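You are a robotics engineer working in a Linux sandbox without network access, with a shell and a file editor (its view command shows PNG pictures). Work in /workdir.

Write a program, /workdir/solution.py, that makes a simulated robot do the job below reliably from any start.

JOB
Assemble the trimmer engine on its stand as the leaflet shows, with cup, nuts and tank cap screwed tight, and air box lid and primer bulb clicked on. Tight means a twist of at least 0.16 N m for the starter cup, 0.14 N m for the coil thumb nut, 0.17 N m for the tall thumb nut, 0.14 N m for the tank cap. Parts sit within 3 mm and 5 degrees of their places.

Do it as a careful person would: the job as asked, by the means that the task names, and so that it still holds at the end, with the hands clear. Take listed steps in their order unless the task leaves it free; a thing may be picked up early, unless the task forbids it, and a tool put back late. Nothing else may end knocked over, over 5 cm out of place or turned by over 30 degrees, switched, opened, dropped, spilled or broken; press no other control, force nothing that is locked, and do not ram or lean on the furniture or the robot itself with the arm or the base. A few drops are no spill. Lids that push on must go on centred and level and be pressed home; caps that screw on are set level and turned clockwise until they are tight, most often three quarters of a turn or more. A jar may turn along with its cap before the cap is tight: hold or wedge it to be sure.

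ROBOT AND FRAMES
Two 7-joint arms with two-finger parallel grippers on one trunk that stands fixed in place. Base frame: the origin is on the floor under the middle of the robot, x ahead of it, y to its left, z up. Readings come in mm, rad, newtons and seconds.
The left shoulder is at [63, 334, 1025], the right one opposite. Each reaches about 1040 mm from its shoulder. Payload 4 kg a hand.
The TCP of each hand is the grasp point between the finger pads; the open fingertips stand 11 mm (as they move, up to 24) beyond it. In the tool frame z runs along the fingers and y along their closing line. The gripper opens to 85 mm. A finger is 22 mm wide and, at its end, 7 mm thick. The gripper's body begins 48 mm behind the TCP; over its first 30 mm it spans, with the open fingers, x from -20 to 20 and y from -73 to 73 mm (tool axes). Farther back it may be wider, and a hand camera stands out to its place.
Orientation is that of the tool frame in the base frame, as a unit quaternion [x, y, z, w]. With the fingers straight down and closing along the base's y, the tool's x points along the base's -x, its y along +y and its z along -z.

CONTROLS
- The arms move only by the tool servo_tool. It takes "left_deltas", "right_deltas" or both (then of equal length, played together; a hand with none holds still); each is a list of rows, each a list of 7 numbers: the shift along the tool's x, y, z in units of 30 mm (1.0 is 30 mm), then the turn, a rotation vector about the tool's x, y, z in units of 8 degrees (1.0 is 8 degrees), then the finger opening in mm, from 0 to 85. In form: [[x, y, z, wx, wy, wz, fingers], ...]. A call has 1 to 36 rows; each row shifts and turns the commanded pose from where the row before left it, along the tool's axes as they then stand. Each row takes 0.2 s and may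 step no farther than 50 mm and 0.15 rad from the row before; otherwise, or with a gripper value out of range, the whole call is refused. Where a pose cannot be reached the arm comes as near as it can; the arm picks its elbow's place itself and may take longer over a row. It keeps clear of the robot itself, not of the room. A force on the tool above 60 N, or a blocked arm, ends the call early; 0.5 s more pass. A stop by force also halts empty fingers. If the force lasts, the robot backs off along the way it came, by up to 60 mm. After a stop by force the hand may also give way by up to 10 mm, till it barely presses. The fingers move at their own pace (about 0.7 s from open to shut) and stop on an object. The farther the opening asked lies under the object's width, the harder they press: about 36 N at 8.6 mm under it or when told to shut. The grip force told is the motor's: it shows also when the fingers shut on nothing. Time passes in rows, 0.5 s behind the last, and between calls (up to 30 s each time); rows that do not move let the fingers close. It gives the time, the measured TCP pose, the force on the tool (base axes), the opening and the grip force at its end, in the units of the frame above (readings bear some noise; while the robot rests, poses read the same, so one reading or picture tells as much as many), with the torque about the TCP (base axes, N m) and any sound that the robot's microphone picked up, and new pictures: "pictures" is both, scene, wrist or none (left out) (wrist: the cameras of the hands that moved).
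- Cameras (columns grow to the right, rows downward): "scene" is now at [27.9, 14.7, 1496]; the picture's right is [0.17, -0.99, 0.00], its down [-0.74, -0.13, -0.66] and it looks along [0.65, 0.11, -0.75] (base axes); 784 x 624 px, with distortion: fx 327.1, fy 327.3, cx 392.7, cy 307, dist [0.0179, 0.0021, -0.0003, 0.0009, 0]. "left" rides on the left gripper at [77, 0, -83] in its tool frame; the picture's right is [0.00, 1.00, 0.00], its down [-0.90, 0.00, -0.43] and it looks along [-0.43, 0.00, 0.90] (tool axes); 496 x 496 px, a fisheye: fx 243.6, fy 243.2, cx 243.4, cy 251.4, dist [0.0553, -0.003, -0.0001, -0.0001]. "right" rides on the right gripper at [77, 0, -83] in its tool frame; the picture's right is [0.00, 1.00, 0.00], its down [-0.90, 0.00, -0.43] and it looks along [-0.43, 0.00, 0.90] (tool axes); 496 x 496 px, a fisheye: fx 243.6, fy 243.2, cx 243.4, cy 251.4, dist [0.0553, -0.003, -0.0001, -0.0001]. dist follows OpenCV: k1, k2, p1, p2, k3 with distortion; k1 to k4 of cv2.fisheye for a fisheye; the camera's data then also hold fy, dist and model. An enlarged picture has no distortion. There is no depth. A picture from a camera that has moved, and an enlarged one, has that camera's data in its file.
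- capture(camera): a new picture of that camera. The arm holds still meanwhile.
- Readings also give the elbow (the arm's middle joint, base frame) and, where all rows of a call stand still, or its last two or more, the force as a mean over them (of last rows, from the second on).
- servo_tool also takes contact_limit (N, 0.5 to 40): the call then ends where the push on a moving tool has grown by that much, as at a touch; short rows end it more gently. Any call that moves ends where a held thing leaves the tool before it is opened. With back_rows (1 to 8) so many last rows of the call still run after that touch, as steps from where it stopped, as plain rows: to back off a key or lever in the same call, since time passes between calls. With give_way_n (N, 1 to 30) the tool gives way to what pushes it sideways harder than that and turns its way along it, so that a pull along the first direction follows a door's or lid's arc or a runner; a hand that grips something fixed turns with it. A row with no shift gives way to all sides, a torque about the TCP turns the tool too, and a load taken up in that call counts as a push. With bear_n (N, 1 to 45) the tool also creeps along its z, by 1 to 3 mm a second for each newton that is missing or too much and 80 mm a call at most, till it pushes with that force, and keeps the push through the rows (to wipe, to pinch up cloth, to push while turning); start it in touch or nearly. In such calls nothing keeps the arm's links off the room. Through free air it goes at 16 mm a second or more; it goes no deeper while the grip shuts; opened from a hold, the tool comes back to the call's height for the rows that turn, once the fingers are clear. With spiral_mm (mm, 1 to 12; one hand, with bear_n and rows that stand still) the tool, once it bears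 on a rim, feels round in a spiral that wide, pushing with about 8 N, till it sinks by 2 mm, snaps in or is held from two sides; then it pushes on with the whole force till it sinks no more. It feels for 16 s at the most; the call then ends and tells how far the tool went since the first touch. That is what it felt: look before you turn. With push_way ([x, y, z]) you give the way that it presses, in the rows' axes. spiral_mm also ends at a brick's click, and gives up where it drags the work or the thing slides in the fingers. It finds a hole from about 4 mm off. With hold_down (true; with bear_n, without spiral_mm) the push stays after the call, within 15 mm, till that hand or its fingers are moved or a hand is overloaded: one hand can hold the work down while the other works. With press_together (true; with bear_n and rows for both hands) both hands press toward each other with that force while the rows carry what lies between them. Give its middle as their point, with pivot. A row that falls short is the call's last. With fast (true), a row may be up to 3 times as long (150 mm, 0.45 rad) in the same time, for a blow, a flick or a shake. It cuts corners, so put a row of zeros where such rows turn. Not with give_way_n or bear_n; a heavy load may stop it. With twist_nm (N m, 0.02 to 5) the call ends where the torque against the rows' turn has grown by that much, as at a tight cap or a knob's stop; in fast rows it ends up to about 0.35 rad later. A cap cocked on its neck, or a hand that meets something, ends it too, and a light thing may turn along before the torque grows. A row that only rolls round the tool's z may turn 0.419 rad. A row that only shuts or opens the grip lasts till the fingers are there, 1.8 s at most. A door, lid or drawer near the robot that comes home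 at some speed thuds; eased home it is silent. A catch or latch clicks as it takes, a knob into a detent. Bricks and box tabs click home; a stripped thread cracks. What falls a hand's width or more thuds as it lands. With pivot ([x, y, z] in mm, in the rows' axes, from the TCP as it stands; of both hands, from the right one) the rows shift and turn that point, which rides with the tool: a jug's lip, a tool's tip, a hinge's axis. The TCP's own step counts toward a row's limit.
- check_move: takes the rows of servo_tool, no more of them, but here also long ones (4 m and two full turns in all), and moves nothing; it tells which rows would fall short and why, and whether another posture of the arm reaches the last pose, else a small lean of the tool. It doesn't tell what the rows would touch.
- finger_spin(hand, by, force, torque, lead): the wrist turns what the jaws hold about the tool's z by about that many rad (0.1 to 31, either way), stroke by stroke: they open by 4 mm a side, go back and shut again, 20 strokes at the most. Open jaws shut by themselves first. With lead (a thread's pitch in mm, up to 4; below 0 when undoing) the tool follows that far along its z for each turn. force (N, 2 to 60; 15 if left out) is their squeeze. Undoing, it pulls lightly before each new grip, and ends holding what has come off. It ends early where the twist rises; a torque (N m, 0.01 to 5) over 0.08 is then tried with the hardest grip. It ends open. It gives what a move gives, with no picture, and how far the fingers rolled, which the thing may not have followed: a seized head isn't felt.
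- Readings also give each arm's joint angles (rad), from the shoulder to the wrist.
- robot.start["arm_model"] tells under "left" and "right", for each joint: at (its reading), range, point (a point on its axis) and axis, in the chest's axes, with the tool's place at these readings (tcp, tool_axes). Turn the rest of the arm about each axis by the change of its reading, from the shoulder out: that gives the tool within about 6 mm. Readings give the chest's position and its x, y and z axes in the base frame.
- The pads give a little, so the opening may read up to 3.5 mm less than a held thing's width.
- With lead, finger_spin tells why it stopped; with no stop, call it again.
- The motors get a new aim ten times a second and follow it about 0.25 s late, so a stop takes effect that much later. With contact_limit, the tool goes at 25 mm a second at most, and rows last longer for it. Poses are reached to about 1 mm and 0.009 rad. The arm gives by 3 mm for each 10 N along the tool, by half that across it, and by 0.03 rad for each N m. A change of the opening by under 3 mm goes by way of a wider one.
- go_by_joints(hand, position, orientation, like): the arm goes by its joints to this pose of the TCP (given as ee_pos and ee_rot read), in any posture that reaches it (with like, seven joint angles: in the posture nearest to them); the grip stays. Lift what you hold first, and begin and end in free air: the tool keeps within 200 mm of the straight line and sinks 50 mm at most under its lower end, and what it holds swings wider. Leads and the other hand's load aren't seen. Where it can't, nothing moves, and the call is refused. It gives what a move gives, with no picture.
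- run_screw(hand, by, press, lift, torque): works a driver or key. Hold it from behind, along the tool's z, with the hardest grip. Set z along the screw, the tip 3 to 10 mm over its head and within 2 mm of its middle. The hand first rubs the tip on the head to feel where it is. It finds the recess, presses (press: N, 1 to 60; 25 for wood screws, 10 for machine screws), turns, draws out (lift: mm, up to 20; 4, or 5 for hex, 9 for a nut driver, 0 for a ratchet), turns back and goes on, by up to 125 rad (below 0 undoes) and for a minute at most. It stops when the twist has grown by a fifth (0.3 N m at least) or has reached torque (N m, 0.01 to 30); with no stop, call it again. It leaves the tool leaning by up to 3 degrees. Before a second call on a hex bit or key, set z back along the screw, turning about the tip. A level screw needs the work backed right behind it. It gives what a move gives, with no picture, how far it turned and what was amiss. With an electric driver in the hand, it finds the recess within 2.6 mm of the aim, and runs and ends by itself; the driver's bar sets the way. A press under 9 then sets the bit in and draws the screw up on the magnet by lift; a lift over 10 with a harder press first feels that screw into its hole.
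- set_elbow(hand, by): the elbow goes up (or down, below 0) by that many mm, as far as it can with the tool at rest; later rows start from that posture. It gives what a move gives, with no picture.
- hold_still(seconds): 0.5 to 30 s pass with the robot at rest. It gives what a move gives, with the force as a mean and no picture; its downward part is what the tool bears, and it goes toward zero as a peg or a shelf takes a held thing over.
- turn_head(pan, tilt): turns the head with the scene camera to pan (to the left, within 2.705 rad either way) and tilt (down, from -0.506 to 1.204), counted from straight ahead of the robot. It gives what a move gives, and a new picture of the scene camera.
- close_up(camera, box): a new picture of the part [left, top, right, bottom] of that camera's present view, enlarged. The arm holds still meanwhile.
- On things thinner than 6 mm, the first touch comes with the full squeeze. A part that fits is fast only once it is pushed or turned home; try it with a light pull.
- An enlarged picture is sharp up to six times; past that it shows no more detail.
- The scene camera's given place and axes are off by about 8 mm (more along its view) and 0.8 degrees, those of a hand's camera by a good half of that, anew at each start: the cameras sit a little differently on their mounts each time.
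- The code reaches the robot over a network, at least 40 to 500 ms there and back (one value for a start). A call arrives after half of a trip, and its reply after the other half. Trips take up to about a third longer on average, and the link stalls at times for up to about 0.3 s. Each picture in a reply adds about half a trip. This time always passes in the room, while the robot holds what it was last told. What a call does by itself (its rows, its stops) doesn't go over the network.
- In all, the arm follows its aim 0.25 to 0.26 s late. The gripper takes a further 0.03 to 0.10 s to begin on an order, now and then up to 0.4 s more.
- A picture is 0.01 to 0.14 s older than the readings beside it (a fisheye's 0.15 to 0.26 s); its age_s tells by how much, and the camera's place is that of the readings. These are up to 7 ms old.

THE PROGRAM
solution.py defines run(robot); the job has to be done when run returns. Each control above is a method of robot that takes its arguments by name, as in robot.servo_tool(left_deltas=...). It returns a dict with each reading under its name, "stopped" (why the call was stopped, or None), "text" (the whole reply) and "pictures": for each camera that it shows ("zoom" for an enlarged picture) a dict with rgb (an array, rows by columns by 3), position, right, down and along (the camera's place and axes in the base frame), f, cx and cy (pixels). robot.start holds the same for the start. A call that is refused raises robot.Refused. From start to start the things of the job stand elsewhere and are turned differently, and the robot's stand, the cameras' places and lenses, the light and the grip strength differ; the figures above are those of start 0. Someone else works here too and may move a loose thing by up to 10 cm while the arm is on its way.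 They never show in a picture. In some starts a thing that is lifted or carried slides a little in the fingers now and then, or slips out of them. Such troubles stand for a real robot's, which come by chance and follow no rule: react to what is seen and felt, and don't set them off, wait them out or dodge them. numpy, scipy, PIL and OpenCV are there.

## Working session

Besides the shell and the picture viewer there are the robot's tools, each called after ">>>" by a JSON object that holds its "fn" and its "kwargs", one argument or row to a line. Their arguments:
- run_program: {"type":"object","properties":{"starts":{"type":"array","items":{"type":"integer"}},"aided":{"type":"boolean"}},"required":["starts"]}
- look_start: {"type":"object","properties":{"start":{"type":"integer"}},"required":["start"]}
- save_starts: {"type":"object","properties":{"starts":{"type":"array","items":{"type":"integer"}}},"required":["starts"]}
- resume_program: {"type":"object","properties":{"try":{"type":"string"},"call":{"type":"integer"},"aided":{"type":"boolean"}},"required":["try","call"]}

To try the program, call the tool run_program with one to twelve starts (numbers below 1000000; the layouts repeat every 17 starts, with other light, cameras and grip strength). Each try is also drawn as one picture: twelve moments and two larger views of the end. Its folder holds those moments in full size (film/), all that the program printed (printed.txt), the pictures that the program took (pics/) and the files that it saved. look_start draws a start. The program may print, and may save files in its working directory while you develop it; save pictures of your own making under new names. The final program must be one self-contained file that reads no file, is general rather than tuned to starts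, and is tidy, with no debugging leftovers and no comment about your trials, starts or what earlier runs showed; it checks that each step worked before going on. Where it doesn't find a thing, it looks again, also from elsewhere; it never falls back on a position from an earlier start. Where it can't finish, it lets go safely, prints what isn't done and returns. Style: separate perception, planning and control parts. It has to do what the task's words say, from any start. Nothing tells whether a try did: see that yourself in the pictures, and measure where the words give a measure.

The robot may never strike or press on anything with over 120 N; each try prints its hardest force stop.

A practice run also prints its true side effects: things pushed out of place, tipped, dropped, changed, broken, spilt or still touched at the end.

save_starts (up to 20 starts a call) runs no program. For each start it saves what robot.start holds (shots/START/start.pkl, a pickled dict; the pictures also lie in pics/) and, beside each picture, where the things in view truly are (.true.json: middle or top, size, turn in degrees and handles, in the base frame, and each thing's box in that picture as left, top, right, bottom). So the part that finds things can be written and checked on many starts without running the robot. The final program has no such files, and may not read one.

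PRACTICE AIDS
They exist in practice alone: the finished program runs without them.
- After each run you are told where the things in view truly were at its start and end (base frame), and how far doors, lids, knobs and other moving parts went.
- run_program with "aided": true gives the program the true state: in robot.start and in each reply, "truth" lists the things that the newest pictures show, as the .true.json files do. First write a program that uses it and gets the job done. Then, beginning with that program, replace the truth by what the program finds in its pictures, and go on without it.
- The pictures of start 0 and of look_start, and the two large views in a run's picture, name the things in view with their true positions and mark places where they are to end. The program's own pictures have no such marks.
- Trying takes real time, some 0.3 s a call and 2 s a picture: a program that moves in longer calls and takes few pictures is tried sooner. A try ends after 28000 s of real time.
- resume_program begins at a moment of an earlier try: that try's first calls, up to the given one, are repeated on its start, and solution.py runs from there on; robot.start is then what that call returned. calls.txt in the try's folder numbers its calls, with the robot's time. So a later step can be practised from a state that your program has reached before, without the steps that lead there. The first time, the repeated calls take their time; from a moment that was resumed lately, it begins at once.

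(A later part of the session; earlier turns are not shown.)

```bash
cd /workdir/dev; cat src/e_reach.py src/f_plan.py | head -c 29500
```

```text
# ======================================================================
# Planning: what the arms reach, and grips and paths that touch nothing else
# ======================================================================

UPPER_ARM, FOREARM, WRIST_BEHIND_TCP = 420.8, 314.4, 309.5
FARTHEST_WRIST, NEAREST_WRIST = 722.0, 320.0


def hand_pose(position, facing, tilt):
    """Fingers down, the camera's side facing a heading, the fingers leaning that way by `tilt`."""
    return frame(position) @ turn('z', facing) @ turn('x', 180) @ turn('y', tilt)


def facing_of(pose):
    """The heading that a hand's camera side faces."""
    return math.degrees(math.atan2(pose[0, 1], -pose[1, 1]))


def tilt_of(pose):
    """How far a hand's fingers lean toward its camera's side."""
    return math.degrees(math.atan2(pose[2, 0], -pose[2, 2]))


def viewing_pose(target, facing, tilt, distance, above=6.0, beside=0.0):
    """The hand's pose that shows a target some degrees above and beside the middle of its camera's picture."""
    camera = hand_pose((0, 0, 0), facing, tilt) @ CAMERA_MOUNT @ turn('x', above) @ turn('y', beside)
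    return hand_pose(np.asarray(target) - apply(camera, (0, 0, distance)), facing, tilt)


class Reach:
    """The space of one arm, told by the distance of its wrist from its shoulder."""

    def __init__(self, shoulder):
        self.shoulder = np.asarray(shoulder, float)

    def bearing(self, position):
        way = np.asarray(position)[:2] - self.shoulder[:2]
        return math.degrees(math.atan2(way[1], way[0]))

    def to_wrist(self, pose):
        return pose[:3, 3] - WRIST_BEHIND_TCP * pose[:3, 2] - self.shoulder

    def stretch(self, pose):
        return float(np.linalg.norm(self.to_wrist(pose)))

    def bends(self, pose):
        """The angles of shoulder, elbow and wrist in the arm's upright plane, with the elbow up."""
        way = self.to_wrist(pose)
        outward, stretch = math.hypot(*way[:2]), np.clip(self.stretch(pose), 150, UPPER_ARM + FOREARM - 1)
        raised = math.acos((UPPER_ARM ** 2 + stretch ** 2 - FOREARM ** 2) / (2 * UPPER_ARM * stretch))
        shoulder = math.atan2(outward, way[2]) - raised
        elbow = math.acos((stretch ** 2 - UPPER_ARM ** 2 - FOREARM ** 2) / (2 * UPPER_ARM * FOREARM))
        hand = math.pi - math.atan2(pose[:2, 2] @ way[:2] / outward, -pose[2, 2])
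        return np.degrees([shoulder, elbow, hand - shoulder - elbow])

    def swivel(self, pose, elbow):
        """How far an elbow is swung out of the arm's upright plane."""
        way = self.to_wrist(pose)
        aside = unit(np.cross(UP, way))
        return math.degrees(math.atan2(*np.array([aside, np.cross(unit(way), aside)]) @ (elbow - self.shoulder)))

    def roll(self, pose):
        """How far the hand is turned from facing away from the shoulder."""
        return wrap(facing_of(pose) - self.bearing(pose[:3, 3]))

    def side_lean(self, pose):
        """How far the fingers lean across the way from the shoulder. The elbow swings out with it."""
        bearing = math.radians(self.bearing(pose[:3, 3]))
        return math.degrees(math.asin(np.clip(pose[1, 2] * math.cos(bearing) - pose[0, 2] * math.sin(bearing), -1, 1)))

    def margin(self, pose):
        """Positive where the pose is within comfortable reach."""
        stretch = self.stretch(pose)
        return min(FARTHEST_WRIST - stretch, stretch - NEAREST_WRIST, 140 - abs(self.roll(pose)),
                   2.5 * (self.bends(pose)[2] - 10), 2.5 * (38 - abs(self.side_lean(pose))))

    def eased(self, pose):
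        """The pose, leant about its TCP by as little as brings it within reach."""
        axis = np.cross(UP, unit((pose[:3, 3] - self.shoulder) * (1, 1, 0)))
        for _ in range(60):
            stretch = self.stretch(pose)
            if NEAREST_WRIST - 5 <= stretch <= FARTHEST_WRIST + 3:
                break
            leant = twist(np.r_[0, 0, 0, axis * (-1 if stretch > FARTHEST_WRIST else 1)])
            pose = frame(pose[:3, 3], leant[:3, :3] @ pose[:3, :3])
        return pose

    def between(self, start, end, stride=40.0):
        """Poses along a straight line, rolling the way that keeps the wrist off its stop."""
        turned = (self.roll(end) - self.roll(start)
                  + self.bearing(end[:3, 3]) - self.bearing(start[:3, 3]))
        rest = untwist(inverse(turn('z', turned) @ start) @ end)[3:]
        way = end[:3, 3] - start[:3, 3]
        count = math.ceil(max(np.linalg.norm(way) / stride, (abs(turned) + np.linalg.norm(rest)) / 7, 1e-6))
        return [frame(start[:3, 3] + share * way,
                      (turn('z', share * turned) @ start @ twist(np.r_[0, 0, 0, share * rest]))[:3, :3])
                for share in np.arange(1, count + 1) / count]


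class Relief:
    """The height of whatever stands on the bench, on a millimetre grid round the stand.
    What begins only above a ceiling is left out."""

    HALF = np.array([450, 800])

    def __init__(self, things, stand, ceiling=math.inf):
        self.things, self.stand, self.corner, self.level = things, stand, stand[:2, 3] - self.HALF, stand[2, 3]
        grid = np.full(2 * self.HALF[::-1], self.level, np.float32)
        layers = []
        for shape, pose in things:
            for hull in shape.hulls:
                points = apply(pose, hull)
                top, bottom = points[:, 2].max(), points[:, 2].min()
                layers += [(z, points[points[:, 2] > z - 12, :2]) for z in np.arange(top, bottom, -12) if bottom < ceiling]
        for z, points in sorted(layers, key=first):
            cv2.fillConvexPoly(grid, cv2.convexHull((points - self.corner).round().astype(np.int32)), float(z))
        self.grids, self.spaces = {0: grid}, {}

    @cached_property
    def undercut(self):
        return Undercut(self.things, self.stand)

    def cells(self, points):
        x, y = np.clip((points[:, :2] - self.corner).round().astype(int), 0, 2 * self.HALF - 1).T
        return y, x

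    def heights(self, points, margin=0):
        """The height of the highest thing within a margin of each point."""
        if margin not in self.grids:
            disc = cv2.getStructuringElement(cv2.MORPH_ELLIPSE, (2 * margin + 1,) * 2)
            self.grids[margin] = cv2.dilate(self.grids[0], disc)
        return self.grids[margin][self.cells(points)]

    def open_ground(self, points, floor):
        """How far each point is from the nearest thing that stands over a floor."""
        floor = round(floor)
        if floor not in self.spaces:
            self.spaces[floor] = cv2.distanceTransform(np.uint8(self.grids[0] < floor + 2), cv2.DIST_L2, 3)
        return self.spaces[floor][self.cells(points)]

    def rise(self, points, margin):
        """How far points have to go up to be over all that lies within a margin of them."""
        return float((self.heights(points, margin) - points[:, 2]).max())

    def meet(self, eye, toward, over):
        """The first point on a line of sight that is no more than `over` above the relief."""
        points = eye + unit(toward - eye) * np.arange(100, 1500, 1.5)[:, None]
        return points[np.argmax(points[:, 2] < self.heights(points) + over)]

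    def settled(self, shape, pose):
        """A shape's pose, raised if its lowest point lies a little under the relief."""
        points = apply(pose, shape.skin)
        sunk = self.rise(points[[points[:, 2].argmin()]], 0)
        return shift(z=sunk * (0 < sunk < 3)) @ pose

    def floors(self, spot, radius):
        """The levels that take up a fair share of the ground round a spot."""
        around = spot + radius * (np.indices((9, 9, 1)).reshape(3, -1).T / 4 - (1, 1, 0))
        levels, counts = np.unique(self.heights(around).round(1), return_counts=True)
        return [levels[k] for k in np.argsort(-counts)[:3] if counts[k] >= min(12, counts.max())]

    def room(self, pose, gaps):
        """The free room (up to 6 mm) beside the fingers of a hand at these openings; 0 if it touches."""
        if self.rise(apply(pose, HAND_BODY.cloud), 6) > -6:
            return 0
        fingers = apply(pose, np.vstack([fingers_shape(round(gap)).cloud for gap in gaps]))
        return next((margin for margin in (6, 4, 2, 1) if self.rise(fingers, margin) < -0.5), 0)


class Undercut(Relief):
    """A relief in which the space under the crankcase's deck is free."""

    def __init__(self, things, stand):
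        super().__init__(things, stand)
        self.cellar = Relief(things, stand, self.level + DECK - 1)

    def heights(self, points, margin=0):
        under = points[:, 2] < self.level + DECK - margin
        return np.where(under, self.cellar.heights(points, margin), super().heights(points, margin))


def way_out(hand):
    """The direction in which the fingers leave a part: upward, or backward if they lean much."""
    return UP if hand[2, 2] < -0.86 else -hand[:3, 2]


def grasp_pose(grip, facing, tilt):
    """The hand's pose in the frame of a part that it holds."""
    sine, cosine = math.sin(math.radians(tilt)), math.cos(math.radians(tilt))
    tip = grip.low + (PAD_HALF_WIDTH + grip.aside) * sine
    touch = (tip + grip.high) / 2
    return hand_pose((*grip.at, touch), facing, tilt) @ shift(-grip.aside, 0, (touch - tip) / cosine - fingertip(grip.width))


APPROACH_ROOM, TIGHT_ROOM = 11.0, 7.0
HOVER, LEAD = 40.0, 35.0
FIRST_TURN, SLOW_STROKE, STROKE = 40, 60, 90
CLIMB = 30.0


@dataclass
class Plan:
    """How a part is handled: the arm's side, the grip, the hand's pose on the part, the part's last pose,
    and by how much the fingers come wider than the part."""
    side: str
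    grip: Grip
    grasp: np.ndarray
    goal: np.ndarray
    room: float = APPROACH_ROOM


def awkwardness(reach, relief, pose, gaps, rise):
    """The cost of working at a pose and coming to it from above; infinite where that can't be done."""
    margin = min(reach.margin(pose), reach.margin(shift(z=rise) @ pose))
    room = margin >= 0 and relief.room(pose, gaps)
    if not room:
        return math.inf
    return (reach.roll(pose) / 25) ** 2 + max(0.0, 25 - margin) / 3 + 1.5 * (6 - room) ** 2


def holds(kind, reaches):
    """The ways to hold an upright part, each with its cost: side, grip, the hand's tilt and its headings."""
    for side, grip, tilt in product(reaches, kind.grips, range(8, 45, 4)):
        if grip.high - grip.low - (PAD_HALF_WIDTH + grip.aside) * math.sin(math.radians(tilt)) >= 3:
            facings = range(0, 360, 10) if grip.heading is None else (grip.heading, grip.heading + 180)
            yield tilt / 1.5 + grip.cost, side, grip, tilt, facings


def seat_costs(reach, relief, seat, grip, tilt, turning, rise):
    """A function of the hand's heading: the cost of holding a part on its seat and turning it clockwise."""
    @lru_cache(maxsize=None)
    def cost(facing):
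        return awkwardness(reach, relief, seat @ grasp_pose(grip, facing, tilt),
                           (grip.width, grip.width + TIGHT_ROOM), rise)

    return lambda facing: np.mean([cost((facing - turned) % 360) for turned in range(0, turning + 1, 10)])


def plan_placing(step, pose, seat, relief, reaches):
    """The handiest way to take a part from a pose to its seat, or None."""
    best, lowest = None, math.inf
    for base, side, grip, tilt, facings in holds(step.kind, reaches):
        if base >= lowest or lean(pose) > 30:
            continue
        placing = seat_costs(reaches[side], relief, seat, grip, tilt, FIRST_TURN * bool(step.thread), step.entry + 12)
        for facing in facings:
            grasp = grasp_pose(grip, facing, tilt)
            cost = base + awkwardness(reaches[side], relief, pose @ grasp,
                                      (grip.width, grip.width + APPROACH_ROOM), HOVER)
            for yaw in range(0, 360, step.kind.period or 10) if cost < lowest else ():
                if cost + placing(facing + yaw) < lowest:
                    best, lowest = Plan(side, grip, grasp, seat @ turn('z', yaw)), cost + placing(facing + yaw)
    return best


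def plan_fastening(step, seat, relief, reaches):
    """The handiest way to hold a part on its seat while it is screwed or pressed home, or None."""
    best, lowest = None, math.inf
    for base, side, grip, tilt, facings in holds(step.kind, reaches):
        working = seat_costs(reaches[side], relief, seat, grip, tilt, STROKE * bool(step.thread), 25)
        for facing in facings if base < lowest else ():
            if base + working(facing) < lowest:
                best, lowest = Plan(side, grip, grasp_pose(grip, facing, tilt), seat), base + working(facing)
    return best


TILTS = range(-36, 67, 6)


@dataclass(eq=False)
class Pinch:
    """A hold on a part that lies anyhow: its cost, the grip, the hand's pose on the part,
    and the attitude in which the part is to be set down."""
    cost: float
    grip: Grip
    grasp: np.ndarray
    attitude: np.ndarray

    def cost_at(self, pose, reach, relief):
        return awkwardness(reach, relief, pose @ self.grasp, (self.grip.width, self.grip.width + TIGHT_ROOM), HOVER)


class Jaws:
    """A way to have the pads on a part that lies anyhow: the grip, the points midway between the faces that the pads
    may touch, and the hand's turn on the part with the fingers down. The hand may still tilt about the closing line."""

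    def __init__(self, shape, grip, spine, hand):
        self.shape, self.grip, self.spine, self.hand = shape, grip, spine, frame(spine.mean(axis=0)) @ hand
        self.surface, self.span = shape.cloud[shape.distance(shape.cloud) < 0.2], round(min(shape.size + 15, 70))
        x, z = np.indices((2 * self.span + 1,) * 2).reshape(2, -1) - self.span
        solid = np.any([shape.distance(apply(self.hand, np.c_[x, np.full(len(x), side * (grip.width / 2 + out)), z])) < 0.2
                        for side, out in product((1, -1), (1.2, 4, 7, 10))], axis=0)
        shadow = np.maximum.accumulate(solid.reshape(2 * self.span + 1, -1), axis=1)
        self.rooms = np.minimum(cv2.distanceTransform(np.uint8(~shadow), cv2.DIST_L2, 3), 4)

    def room(self, points):
        """The room (up to 4 mm) that the rest of the part leaves to points of the fingers on their way down."""
        x, _, z = np.clip(np.round(apply(inverse(self.hand), points)).astype(int) + self.span, 0, 2 * self.span).T
        return self.rooms[x, z]

    def pinch(self, tilt, attitudes, off_centre=0):
        """The pinch that gives the pads most of the part while the fingers stay off the rest of it, and off the floor
        both in its first attitude and in its last; None if the pads would get too little."""
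        shape, width, hand = self.shape, self.grip.width, self.hand @ turn('y', tilt)
        aside, depth = np.indices((25, 25)).reshape(2, -1) - np.array([[12], [8]])
        x, _, z = apply(inverse(hand), self.spine).T[:, :, None]
        touch, room = ((np.abs(x + aside) < PAD_HALF_WIDTH - 1) & (z < depth - 1) & (z > depth - 20)).sum(axis=0), 4
        for side, (edge, back) in product((1, -1), FINGER_OUTLINE):
            corners = apply(hand, np.c_[side * edge - aside, np.zeros(len(aside)), depth - back])
            room = np.minimum(room, self.room(corners))
            for up in (attitude[2, :3] for attitude in attitudes):
                touch *= corners @ up - (width / 2 + 10) * abs(hand[:3, 1] @ up) > (shape.skin @ up).min() + 1.3
        touch *= room > 1.2
        best = np.argmax(np.minimum(touch, 10) + 1.5 * room * (touch >= 3) - 0.03 * np.hypot(aside - off_centre, depth - 8))
        grasp = hand @ shift(-aside[best], 0, depth[best] - fingertip(width))
        if touch[best] < 3 or fingers_shape(round(width + 2)).distance(apply(inverse(grasp), self.surface)).min() < -0.3:
            return None
        cost = self.grip.cost / 4 + 2 * max(0, 8 - touch[best]) + 3 * (4 - room[best]) + abs(off_centre) / 2
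        cost += 20 * abs(hand[:3, 1] @ attitudes[0][2, :3])
        cost += sum(((tilt_of(attitude @ hand) - 15) / 18) ** 2 for attitude in attitudes)
        return Pinch(cost, self.grip, grasp, attitudes[-1])


def side_jaws(kind, pose):
    """Jaws for those grips of a part whose closing line is nearly level as it lies."""
    up, shape = pose[2, :3], kind.shape
    for grip in kind.grips:
        if grip.heading is None:
            facings = math.degrees(math.atan2(up[1], up[0])) + np.arange(0, 360, 30 if abs(up[2]) > 0.95 else 12)
        else:
            facings = grip.heading, grip.heading + 180
        for facing in facings:
            forward, across, upward = up @ turn('z', facing)[:3, :3]
            spine = np.array([(*grip.at, z) for z in np.arange(0.5, shape.height)])
            spine = spine[shape.between_faces(spine, turn('z', facing)[:3, 1], grip.width)]
            if abs(across) < 0.5 and len(spine):
                yield Jaws(shape, grip, spine, hand_pose((0, 0, 0), facing, math.degrees(math.atan2(-forward, upward))))


def end_jaws(kind, pose):
    """Jaws on the foot and the top of a part that lies on its side."""
    up, shape = pose[2, :3], kind.shape
    grid = np.c_[2 * np.indices((41, 41)).reshape(2, -1).T - 40, np.full(41 * 41, shape.height / 2)]
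    spine = grid[shape.between_faces(grid, UP, shape.height)]
    down = -unit(up * (1, 1, 0))
    for across in (UP, -UP) if abs(up[2]) < 0.42 and len(spine) else ():
        hand = frame(rotation=np.c_[np.cross(across, down), across, down])
        yield Jaws(shape, Grip(shape.height), spine, hand)


def turning_pinches(jaws, pose):
    """Pinches that set a part upright, or so nearly that it settles there; on its side if it lies upside down."""
    shape, plumb = jaws.shape, tilt_of(jaws.hand)
    foot = ConvexHull((shape.skin[shape.skin[:, 2] < 0.5] - shape.centre_of_mass)[:, :2])
    tipping = math.degrees(math.atan2(-foot.equations[:, 2].max(), shape.centre_of_mass[2]))
    goals = [(24 * share, np.clip(plumb, -share * tipping, share * tipping)) for share in (0, 0.2, 0.4)]
    if abs(plumb) > 115:
        goals += [(20 + 1.5 * over, side * (90 + over)) for over in (0, 6, 12) for side in (1, -1)]
    for (cost, goal), tilt in product(goals, TILTS):
        last = wrap(plumb + tilt - goal)
        if TILTS[0] <= last <= TILTS[-1]:
            pinch = jaws.pinch(tilt, (pose, hand_pose((0, 0, 0), 0, last) @ inverse(jaws.hand @ turn('y', tilt))))
            if pinch is not None:
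                yield replace(pinch, cost=pinch.cost + cost)


def keeping_pinches(jaws, pose):
    """Pinches that carry a part as it lies."""
    return filter(None, (jaws.pinch(tilt, (pose, pose), off_centre) for tilt, off_centre in product(TILTS[1::2], (0, -6, 6))))


def plan_righting(kind, pose, places, relief, reaches):
    """A way to turn a part toward upright at one of the places on the bench; failing that, to take it
    as it lies to where that can be done, or at least to more open ground. None if there is none."""
    places = np.array(places)
    room, way = relief.open_ground(places, relief.level), np.linalg.norm(places - pose[:3, 3], axis=1)
    costs = way / 40 + np.maximum(0, 130 - room) / 20
    usable = [k for k in np.argsort(costs) if room[k] > kind.shape.size + 15 and (way[k] > 50 or lean(pose) > 20)]

    def set_downs(pinch, reach, attitude, least_way=0.0):
        """Costs and poses, at the best places first, where the hand can have the part on the bench in an attitude."""
        for k, aside in product(usable, (0, 30, -30, 60, -60, 90, -90)):
            yaw = reach.bearing(places[k]) + aside - facing_of(attitude @ pinch.grasp)
            goal = on_floor(kind.shape, turn('z', yaw) @ attitude, places[k])
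            cost = pinch.cost_at(goal, reach, relief) if way[k] >= least_way else math.inf
            if cost < math.inf:
                yield costs[k] + cost, goal

    def cheapest(options, goals):
        best, lowest = None, math.inf
        for pinch, (side, reach) in product(options, reaches.items()):
            taking = pinch.cost + pinch.cost_at(pose, reach, relief) if pinch.cost < lowest else math.inf
            for cost, goal in goals(pinch, reach) if taking < lowest else ():
                if taking + cost < lowest:
                    best, lowest = Plan(side, pinch.grip, pinch.grasp, goal, TIGHT_ROOM), taking + cost
        return best

    def stations():
        for pinch, reach in product(turning[:12], reaches.values()):
            if any(set_downs(pinch, reach, pinch.attitude)):
                yield from ((pinch.cost + cost, goal) for cost, goal in islice(set_downs(pinch, reach, pose), 8))

    def by_cost(pinches, all_jaws):
        return sorted((pinch for jaws in all_jaws for pinch in pinches(jaws, pose)), key=attrgetter('cost'))

    sides = list(side_jaws(kind, pose))
    turning = by_cost(turning_pinches, sides)
    plan = cheapest(turning, lambda pinch, reach: islice(set_downs(pinch, reach, pinch.attitude), 20))
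    if plan is not None:
        return plan
    keeping, stops = by_cost(keeping_pinches, [*sides, *end_jaws(kind, pose)]), list(islice(stations(), 48))
    plan = cheapest(keeping, lambda pinch, reach: ((cost + pinch.cost_at(goal, reach, relief), goal) for cost, goal in stops))
    if plan is None and relief.open_ground(pose[None, :3, 3], relief.level)[0] < kind.shape.size + 15:
        plan = cheapest(keeping, lambda pinch, reach: islice(set_downs(pinch, reach, pose, 50), 20))
    return plan


WAYS = np.array([turn('z', angle)[:3, 0] for angle in range(0, 360, 15)])
LENGTHS = np.arange(0, 67, 6)


def push_outcomes(kind, pose, places, relief):
    """The costs of leaving a part at each of the LENGTHS along each of the WAYS: the more open the ground there,
    the lower. A part that may topple is best pushed toward its foot."""
    points, costs, enough = apply(pose, kind.shape.cloud), np.full((len(WAYS), len(LENGTHS)), math.inf), kind.shape.size + 25

    def room(moved):
        return min(relief.open_ground(moved.mean(axis=0)[None], max(relief.level, moved[:, 2].min()))[0], enough)

    for k, way in enumerate(WAYS):
        blocked = 0.0
        for n, length in enumerate(LENGTHS):
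            moved = points + length * way
            blocked = max(blocked, np.mean(relief.undercut.heights(moved) > moved[:, 2] + 2))
            if length and room(moved) >= min(room(points) + 4, enough):
                astray = max(0, np.linalg.norm((places - moved.mean(axis=0))[:, :2], axis=1).min() - 20)
                costs[k, n] = (60 * blocked - room(moved) + 60 / length + astray + 2 * way[0]
                               + kind.shape.size / 4 * (way @ pose[:3, 2]))
    return costs


def push_starts(points, fingers):
    """Where shut fingers may begin: on top of a part's points, to drag it, or just behind them, to push it.
    Gives rows of cost and shift of the fingers, one for each of the WAYS and each manner."""
    floor, top, bottom = points[:, 2].min(), points[:, 2].max(), fingers[:, 2].min()
    on_top = points[points[:, 2] > top - 1.5].mean(axis=0) - fingers[fingers[:, 2] < bottom + 1].mean(axis=0)
    manners, across = [np.tile(np.r_[4, on_top], (len(WAYS), 1))], np.cross(UP, WAYS)
    ahead = np.abs((points - points.mean(axis=0)) @ across.T) < 14
    rears = np.where(ahead, points @ WAYS.T, math.inf).min(axis=0)
    for height, off in product((floor + 2.5, (floor + top) / 2), (0, 5, -5, 9, -9)):
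        low = fingers[fingers[:, 2] < bottom + top - height]
        along = rears - 3 - (low @ WAYS.T).max(axis=0)
        aside = across @ (points.mean(axis=0) - low.mean(axis=0)) + off
        starts = WAYS * along[:, None] + across * aside[:, None] + UP * (height - bottom)
        manners.append(np.c_[np.full(len(WAYS), (height - floor) / 10 + abs(off)), starts])
    return np.vstack(manners)


def plan_pushing(kind, pose, places, relief, reaches):
    """A way to move a part that can't be gripped toward more open ground with the shut fingers, or None."""
    points, outcomes = apply(pose, kind.shape.cloud), push_outcomes(kind, pose, places, relief)
    leans = sorted(((tilt + abs(cant)) / 8 + (aside / 50) ** 2, tilt, cant, aside)
                   for tilt, cant, aside in product(range(6, 60, 5), (0, 14, -14, 28, -28), range(-135, 136, 15)))

    def workable(reach, hand):
        return (awkwardness(reach, relief.undercut, hand, (0,), 0)
                + awkwardness(reach, relief, frame(LEAD * way_out(hand)) @ hand, (0,), 0) < math.inf)

    best, lowest = None, math.inf
    for (base, tilt, cant, aside), (side, reach) in product(leans, reaches.items()):
        hand = hand_pose((0, 0, 0), reach.bearing(pose[:3, 3]) + aside, tilt) @ turn('x', cant)
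        if base + outcomes.min() >= lowest or reach.margin(frame(points.mean(axis=0)) @ hand) < 0:
            continue
        fingers = apply(hand, fingers_shape(0).cloud)
        starts = push_starts(points, fingers)
        ways = np.arange(len(starts)) % len(WAYS)
        costs, going = base + starts[:, :1] + outcomes[ways], np.arange(len(starts))
        for n, length in enumerate(LENGTHS):
            going = going[costs[going, n:].min(axis=1) < lowest]
            moved = (starts[going, None, 1:] + length * WAYS[ways[going], None] + fingers[::3]).reshape(-1, 3)
            going = going[(relief.undercut.heights(moved, 1) < moved[:, 2] - 0.5).reshape(-1, len(fingers[::3])).all(axis=1)]
            for row in going[costs[going, n] < lowest]:
                start, way = frame(starts[row, 1:]) @ hand, frame(length * WAYS[ways[row]])
                if costs[row, n] < lowest and workable(reach, way @ start) and workable(reach, start):
                    best, lowest = Plan(side, Grip(0), inverse(pose) @ start, way @ pose, 0), costs[row, n]
    return best


def bench_places(spots, level):
    """A grid of places between spots that are known to be on the bench."""
    outline = cv2.convexHull(np.float32(spots)[:, :2].copy())
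    left, top, width, height = cv2.boundingRect(outline)
    return [(x, y, level) for x, y in product(range(left, left + width, 30), range(top, top + height, 30))
            if cv2.pointPolygonTest(outline, (x, y), True) > 10]


def plan_looks(reaches, relief, spot, distance):
    """An arm's side and three poses from which its camera sees a spot from different sides, with the arm at ease."""
    hand, options = np.vstack([HAND_BODY.cloud, fingers_shape(WIDEST).cloud]), []
    for (side, reach), aside, tilt in product(reaches.items(), (0, 30, -30, 60, -60), range(-10, 56, 5)):
        poses = [viewing_pose(spot, reach.bearing(spot) + aside, tilt, distance, *off) for off in ((6, 0), (22, -24), (22, 24))]
        poses = [shift(z=max(0.0, relief.rise(apply(pose, hand), 12) + 25)) @ pose for pose in poses]
        sights = [spot + np.outer(range(15, 130, 3), unit((pose @ CAMERA_MOUNT)[:3, 3] - spot)) for pose in poses]
        ease, clear = min(50, *map(reach.margin, poses)), sum(relief.undercut.rise(sight, 1) < 0 for sight in sights)
        cost = abs(tilt - 20) / 10 + abs(aside) / 2 + abs(spot[1] - reach.shoulder[1]) / 15
        options.append((ease + 40 * min(clear, 2) * (ease > 5) - cost, side, poses))
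    _, side, poses = max(options, key=first)
    return side, [reaches[side].eased(pose) for pose in poses]


def bowed(line, pull):
    """A line of poses with its middle pulled aside."""
    line, share = np.array(line), np.linspace(0, 1, len(line))[:, None]
    line[:, :2, 3] += 4 * share * (1 - share) * pull
    return line


def strides(line):
    return np.linalg.norm(np.diff(line[:, :2, 3], axis=0), axis=1)


def carrying_line(reach, relief, start, end, load, places):
    """Poses along a bow from start to end that keeps a load over the bare bench as far as may be:
    there it can go low, and a fall does least harm."""
    straight, load = [start, *reach.between(start, end, 15)], load[::1 + len(load) // 150]
    bench, way = np.array([*places, start[:3, 3], end[:3, 3]])[:, :2], (end - start)[:2, 3]

    def cost(pull):
        line = bowed(straight, pull)
        points = load @ line[:, :3, :3].transpose(0, 2, 1) + line[:, None, :3, 3]
        heights = relief.heights(points.reshape(-1, 3), 12).reshape(len(line), -1).max(axis=1) - relief.level
        outside = np.maximum(bench.min(axis=0) - line[:, :2, 3], line[:, :2, 3] - bench.max(axis=0)).max(axis=1)
        beyond = np.array([-reach.margin(pose) for pose in line])
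        return strides(line) @ (1 + 3 * (heights > 2) + 0.015 * heights + outside.clip(0) + 0.3 * beyond.clip(0))[1:]

    pull = min((along * way + across * way[::-1] * (1, -1)
                for along, across in product((0, -0.2, 0.2), np.linspace(-0.7, 0.7, 15))), key=cost)
    stride = 20 * (np.linalg.norm(way) + 1) / (strides(bowed(straight, pull)).sum() + 1)
    return list(bowed([start, *reach.between(start, end, stride)], pull))


def plan_path(reach, relief, line, load, least=-math.inf):
    """The poses of a line, raised so that they pass over the relief, and no lower than `least` on the way.

    `load` are the points that ride on the hand.
    """
    start, end = line[0], line[-1]
    heights = np.full(len(line), max(least, min(start[2, 3], end[2, 3])))
    heights[[0, -1]] = np.maximum(heights[[0, -1]], (start[2, 3], end[2, 3]))
    apart = np.abs(np.subtract.outer(np.arange(len(line)), np.arange(len(line))))
    for _ in range(4):
        heights = (heights - CLIMB * apart).max(axis=1)
        heights = np.minimum(np.maximum.accumulate(heights), np.maximum.accumulate(heights[::-1])[::-1])
        path = [reach.eased(shift(z=height - pose[2, 3]) 
```

```bash
cd /workdir/dev; cat src/f_plan.py | tail -n 16; cat src/a_geometry.py; cat ed.py
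```

```text
    heights = np.full(len(line), max(least, min(start[2, 3], end[2, 3])))
    heights[[0, -1]] = np.maximum(heights[[0, -1]], (start[2, 3], end[2, 3]))
    apart = np.abs(np.subtract.outer(np.arange(len(line)), np.arange(len(line))))
    for _ in range(4):
        heights = (heights - CLIMB * apart).max(axis=1)
        heights = np.minimum(np.maximum.accumulate(heights), np.maximum.accumulate(heights[::-1])[::-1])
        path = [reach.eased(shift(z=height - pose[2, 3]) @ pose) for pose, height in zip(line, heights)]
        needed = heights.copy()
        for k, (a, b) in enumerate(zip(path, path[1:])):
            for share in (0.0, 0.33, 0.67, 1.0):
                pose = a @ twist(untwist(inverse(a) @ b) * share)
                needed[k:k + 2] = np.maximum(needed[k:k + 2], pose[2, 3] + relief.rise(apply(pose, load), 12) + 8)
        if np.all(needed < heights + 1):
            break
        heights = needed
    return [*path, end]
import math
from contextlib import suppress
from dataclasses import dataclass, replace
from functools import cached_property, lru_cache
from itertools import islice, product
from operator import attrgetter, itemgetter

import cv2
import numpy as np
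from scipy.spatial import ConvexHull
from scipy.spatial.transform import Rotation

# ======================================================================
# Geometry: poses are 4x4 matrices, lengths are in mm, angles in degrees
# ======================================================================

UP = np.array([0.0, 0.0, 1.0])
first = itemgetter(0)


def frame(position=(0, 0, 0), rotation=None):
    pose = np.eye(4)
    pose[:3, 3] = position
    if rotation is not None:
        pose[:3, :3] = rotation
    return pose


def shift(x=0.0, y=0.0, z=0.0):
    return frame((x, y, z))


def turn(axis, degrees):
    pose, sine, cosine = np.eye(4), math.sin(math.radians(degrees)), math.cos(math.radians(degrees))
    a, b = {'x': (1, 2), 'y': (2, 0), 'z': (0, 1)}[axis]
    pose[a, a], pose[a, b], pose[b, a], pose[b, b] = cosine, -sine, sine, cosine
    return pose


def twist(six):
    """Pose from a shift and a rotation vector in degrees."""
    return frame(six[:3], Rotation.from_rotvec(np.radians(six[3:])).as_matrix())


def untwist(pose):
    return np.r_[pose[:3, 3], np.degrees(Rotation.from_matrix(pose[:3, :3]).as_rotvec())]


def inverse(pose):
    return frame(-pose[:3, :3].T @ pose[:3, 3], pose[:3, :3].T)


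def apply(pose, points):
    return np.asarray(points, float) @ pose[:3, :3].T + pose[:3, 3]


def unit(vectors):
    return vectors / np.maximum(np.linalg.norm(vectors, axis=-1, keepdims=True), 1e-9)


def wrap(degrees, period=360.0):
    return (degrees + period / 2) % period - period / 2


def heading(pose):
    return math.degrees(math.atan2(pose[1, 0], pose[0, 0]))


def lean(pose):
    """Angle between a pose's z axis and the vertical."""
    return math.degrees(math.acos(np.clip(pose[2, 2], -1, 1)))


def flat(x, y, z, yaw=0.0):
    return shift(x, y, z) @ turn('z', yaw)


def box_distance(a, b):
    """Signed distance from a box, given how far beyond its faces a point lies along two axes."""
    return np.sqrt(np.maximum(a, 0) ** 2 + np.maximum(b, 0) ** 2) + np.minimum(np.maximum(a, b), 0)


class Slab:
    """An upright box with rounded corners; a cylinder when the corners take it all.

    `edges` names the outlines that show in pictures: t(op), b(ottom) and the s(ides).
    `soft` is the radius of the bottom and the top edge. A `hole` is cut out of its shape.
    """

    def __init__(self, length, width, corner, bottom, top, at=(0, 0), soft=(0.0, 0.0),
                 edges='tbs', hole=False, pose=None):
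        self.core = np.array([length / 2 - corner, width / 2 - corner])
        self.corner, self.bottom, self.top = corner, bottom, top
        self.soft, self.edges, self.hole = soft, edges, hole
        self.pose = shift(*at) @ (np.eye(4) if pose is None else pose)
        self.back = inverse(self.pose)

    def outline(self, z, spacing):
        """Points and outward normals round the slab at a height."""
        least = 5 if not self.core.any() else 1 if self.corner > 1.6 else 0
        per_corner = int(np.clip(round(self.corner * math.pi / 2 / spacing), least, 14))
        centres, angles = [], []
        signs = np.array([(1, 1), (-1, 1), (-1, -1), (1, -1), (1, 1)])
        for k in range(4):
            count = min(round(2 * self.core[k % 2] / spacing), 24)
            share = np.r_[np.zeros(per_corner), (np.arange(count) + 0.5) / max(count, 1)][:, None]
            centres.append((signs[k] * (1 - share) + signs[k + 1] * share) * self.core)
            angles.append(k + np.r_[(np.arange(per_corner) + 0.5) / max(per_corner, 1), np.ones(count)])
        angles = np.concatenate(angles) * math.pi / 2
        normals = np.c_[np.cos(angles), np.sin(angles), np.zeros(len(angles))]
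        points = np.c_[np.vstack(centres), np.full(len(angles), z)] + self.corner * normals
        return apply(self.pose, points), normals @ self.pose[:3, :3].T

    def flanks(self, eye, spacing):
        """Points and tangents of the two lines where the side turns away from an eye."""
        eye = apply(self.back, eye)
        low, high = self.bottom + self.soft[0], self.top - self.soft[1]
        count = int(np.clip(round((high - low) / spacing), 1, 10))
        z = low + (high - low) * (np.arange(count) + 0.5) / count
        points, tangents = [], []
        for side in (1, -1):
            centre = np.zeros(2)
            for _ in range(3):
                way = eye[:2] - centre
                cosine = self.corner / max(math.hypot(*way), 1e-6)
                angle = math.atan2(way[1], way[0]) + side * math.acos(min(cosine, 1))
                normal = np.array([math.cos(angle), math.sin(angle)])
                centre = np.sign(normal) * self.core
            points.append(np.c_[np.tile(centre + self.corner * normal, (count, 1)), z])
            tangents.append(np.tile(UP * (cosine < 0.8), (count, 1)))
        return apply(self.pose, np.vstack(points)), np.vstack(tangents) @ self.pose[:3, :3].T


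def rod(diameter, bottom, top, **options):
    return Slab(diameter, diameter, diameter / 2, bottom, top, **options)


def bore(diameter, bottom, top, **options):
    return rod(diameter, bottom, top, **{'edges': 'tb', 'hole': True, **options})


def mark(length, width, corner, z, **options):
    """A flat marking on a level face."""
    return Slab(length, width, corner, z - 0.1, z + 0.1, edges='t', **options)


class Shape:
    """A solid made of slabs, with the edges by which it is seen."""

    def __init__(self, *slabs, spacing=2.5):
        self.slabs, self.spacing = slabs, spacing
        self.solids = [s for s in slabs if not s.hole]
        self.hollow = np.array([s.hole for s in slabs])
        self.backs = np.array([s.back[:3] for s in slabs]).transpose(1, 2, 0)
        self.measures = np.array([(*s.core, s.corner, s.bottom, s.top, *s.soft) for s in slabs]).T
        rims = [np.zeros((0, 11))]
        for slab in slabs:
            for name, z, soft, way in (('b', slab.bottom, slab.soft[0], -1), ('t', slab.top, slab.soft[1], 1)):
                if name in slab.edges:
                    points, normals = slab.outline(z, spacing)
                    axes = np.tile(way * slab.pose[:3, 2], (len(points), 1))
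                    free = self._free(slab, points - 0.3 * soft * (normals + axes))
                    rims.append(np.c_[points, normals, axes, np.full(len(points), soft), free])
        self.rims = np.vstack(rims)
        self.hulls = [np.vstack([s.outline(z, 6.0)[0] for z in (s.bottom, s.top)]) for s in self.solids]
        self.skin = np.vstack(self.hulls)
        low, high = self.skin.min(axis=0), self.skin.max(axis=0)
        self.middle, self.height = (low + high) / 2, high[2]
        self.size = float(np.linalg.norm(self.skin - self.middle, axis=1).max())

    @cached_property
    def cloud(self):
        """Points all over the sides and the underside."""
        points = []
        for slab in self.solids:
            spacing = 3.0 + 0.03 * max(slab.core.max(), slab.corner)
            layers = np.linspace(slab.bottom, slab.top, int((slab.top - slab.bottom) / 14) + 2)
            points += [slab.outline(z, spacing)[0] for z in layers]
            rim = points[-len(layers)]
            rings = int((slab.core.min() + slab.corner) / 7)
            points += [(rim + (rim.mean(axis=0) - rim) * k / rings)[::k] for k in range(1, rings + 1)]
        return np.vstack(points)

    @cached_property
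    def body(self):
        """Points spread evenly through the solid."""
        low, high = self.skin.min(axis=0), self.skin.max(axis=0)
        grid = low + (high - low) * (np.indices((24, 24, 24)).reshape(3, -1).T + 0.5) / 24
        return grid[self.distance(grid) < 0]

    @property
    def centre_of_mass(self):
        return self.body.mean(axis=0)

    def resting_sides(self):
        """The outward normals of the sides on which the shape may come to rest, the steadiest first."""
        faces = ConvexHull(self.skin - self.centre_of_mass).equations
        normals, heights = faces[:, :3], -faces[:, 3]
        overhang = np.array([(normals @ under - heights).max() for under in normals * heights[:, None]])
        return normals[[k for k in np.lexsort((heights, overhang.round(2))) if overhang[k] < 0.03 * self.size]]

    def _free(self, slab, points):
        """Which of a slab's edge points are not merged into other slabs."""
        others = [s is not slab and s.hole == slab.hole and s.top - s.bottom > 0.3 for s in self.slabs]
        return np.all(self._distances(points)[:, others] > 0.05, axis=1)

    def _distances(self, points):
        """Signed distances of points (rows) from the slabs (columns)."""
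        length, width, corner, bottom, top, soft_bottom, soft_top = self.measures
        x, y, z = points @ self.backs[:, :3] + self.backs[:, 3:]
        x, y = np.abs(x) - length, np.abs(y) - width
        under, over = bottom + soft_bottom - z, z - top + soft_top
        soft, ends = np.where(under > over, soft_bottom, soft_top), np.maximum(under, over)
        return box_distance(box_distance(x, y) + soft - corner, ends) - soft

    def distance(self, points):
        """Signed distance of points from the surface."""
        each = self._distances(points)
        return np.maximum(each[:, ~self.hollow].min(axis=1), 0.25 - each[:, self.hollow].min(axis=1, initial=1e9))

    def between_faces(self, points, across, width):
        """Which points lie midway between two outer faces that are a width apart along a direction."""
        return np.all([beyond * self.distance(points + side * (width / 2 + beyond) * across) > 0
                       for side, beyond in product((1, -1), (0.9, -0.9))], axis=0)

    def contour(self, eye):
        """All edge points and tangents as seen from an eye, and which of them are real edges."""
        corners, out, axes, soft, free = np.split(self.rims, [3, 6, 9, 10], axis=1)
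        ways = eye - corners + soft * (out + axes)
        sideways, endways = (ways * out).sum(axis=1), (ways * axes).sum(axis=1)
        grazing = sideways * endways < 0
        angle = np.where(grazing, np.arctan2(np.abs(sideways), np.abs(endways)), math.pi / 4)[:, None]
        points = [corners + soft * ((np.cos(angle) - 1) * out + (np.sin(angle) - 1) * axes)]
        tangents = [np.cross(axes, out)]
        real = [(free[:, 0] > 0) & (grazing | (soft[:, 0] <= 1.0))]
        for slab in self.solids:
            if 's' in slab.edges:
                on, along = slab.flanks(eye, self.spacing)
                points.append(on)
                tangents.append(along)
                real.append(along.any(axis=1))
        return np.vstack(points), np.vstack(tangents), np.concatenate(real)

    def hides(self, points, eye, margin=-0.15):
        """Which points this shape hides from an eye; both are given in the shape's frame."""
        ways = unit(eye - points)
        nearest = ((self.middle - points) * ways).sum(axis=1)
        miss = np.linalg.norm(points + nearest[:, None] * ways - self.middle, axis=1)
        half = np.sqrt(np.maximum((self.size + abs(margin)) ** 2 - miss ** 2, 0))
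        gone, end = np.maximum(nearest - half, 0.6), np.minimum(nearest + half, np.linalg.norm(eye - points, axis=1))
        hidden = np.zeros(len(points), bool)
        open_ = np.flatnonzero(gone < end)
        while len(open_):
            room = self.distance(points[open_] + gone[open_, None] * ways[open_]) - margin
            hidden[open_] = room < 0
            gone[open_] += np.maximum(room, np.minimum(0.6 + 0.1 * gone[open_], 3))
            open_ = open_[(room >= 0) & (gone[open_] < end[open_])]
        return hidden


def on_floor(shape, pose, spot):
    """A shape's pose, shifted so that it rests on the level of a spot with its middle over it."""
    return frame(np.subtract(spot, (*apply(pose, shape.middle)[:2], apply(pose, shape.skin)[:, 2].min()))) @ pose
def sub(f,a,b,cnt=1):
    f='/workdir/dev/src/'+f; s=open(f).read(); assert s.count(a)>=1,(f,a[:60]); open(f,'w').write(s.replace(a,b,cnt))
def between(f,a,b,new):
    f='/workdir/dev/src/'+f; s=open(f).read(); i=s.index(a); j=s.index(b,i) if b else len(s); open(f,'w').write(s[:i]+new+s[j:])
```

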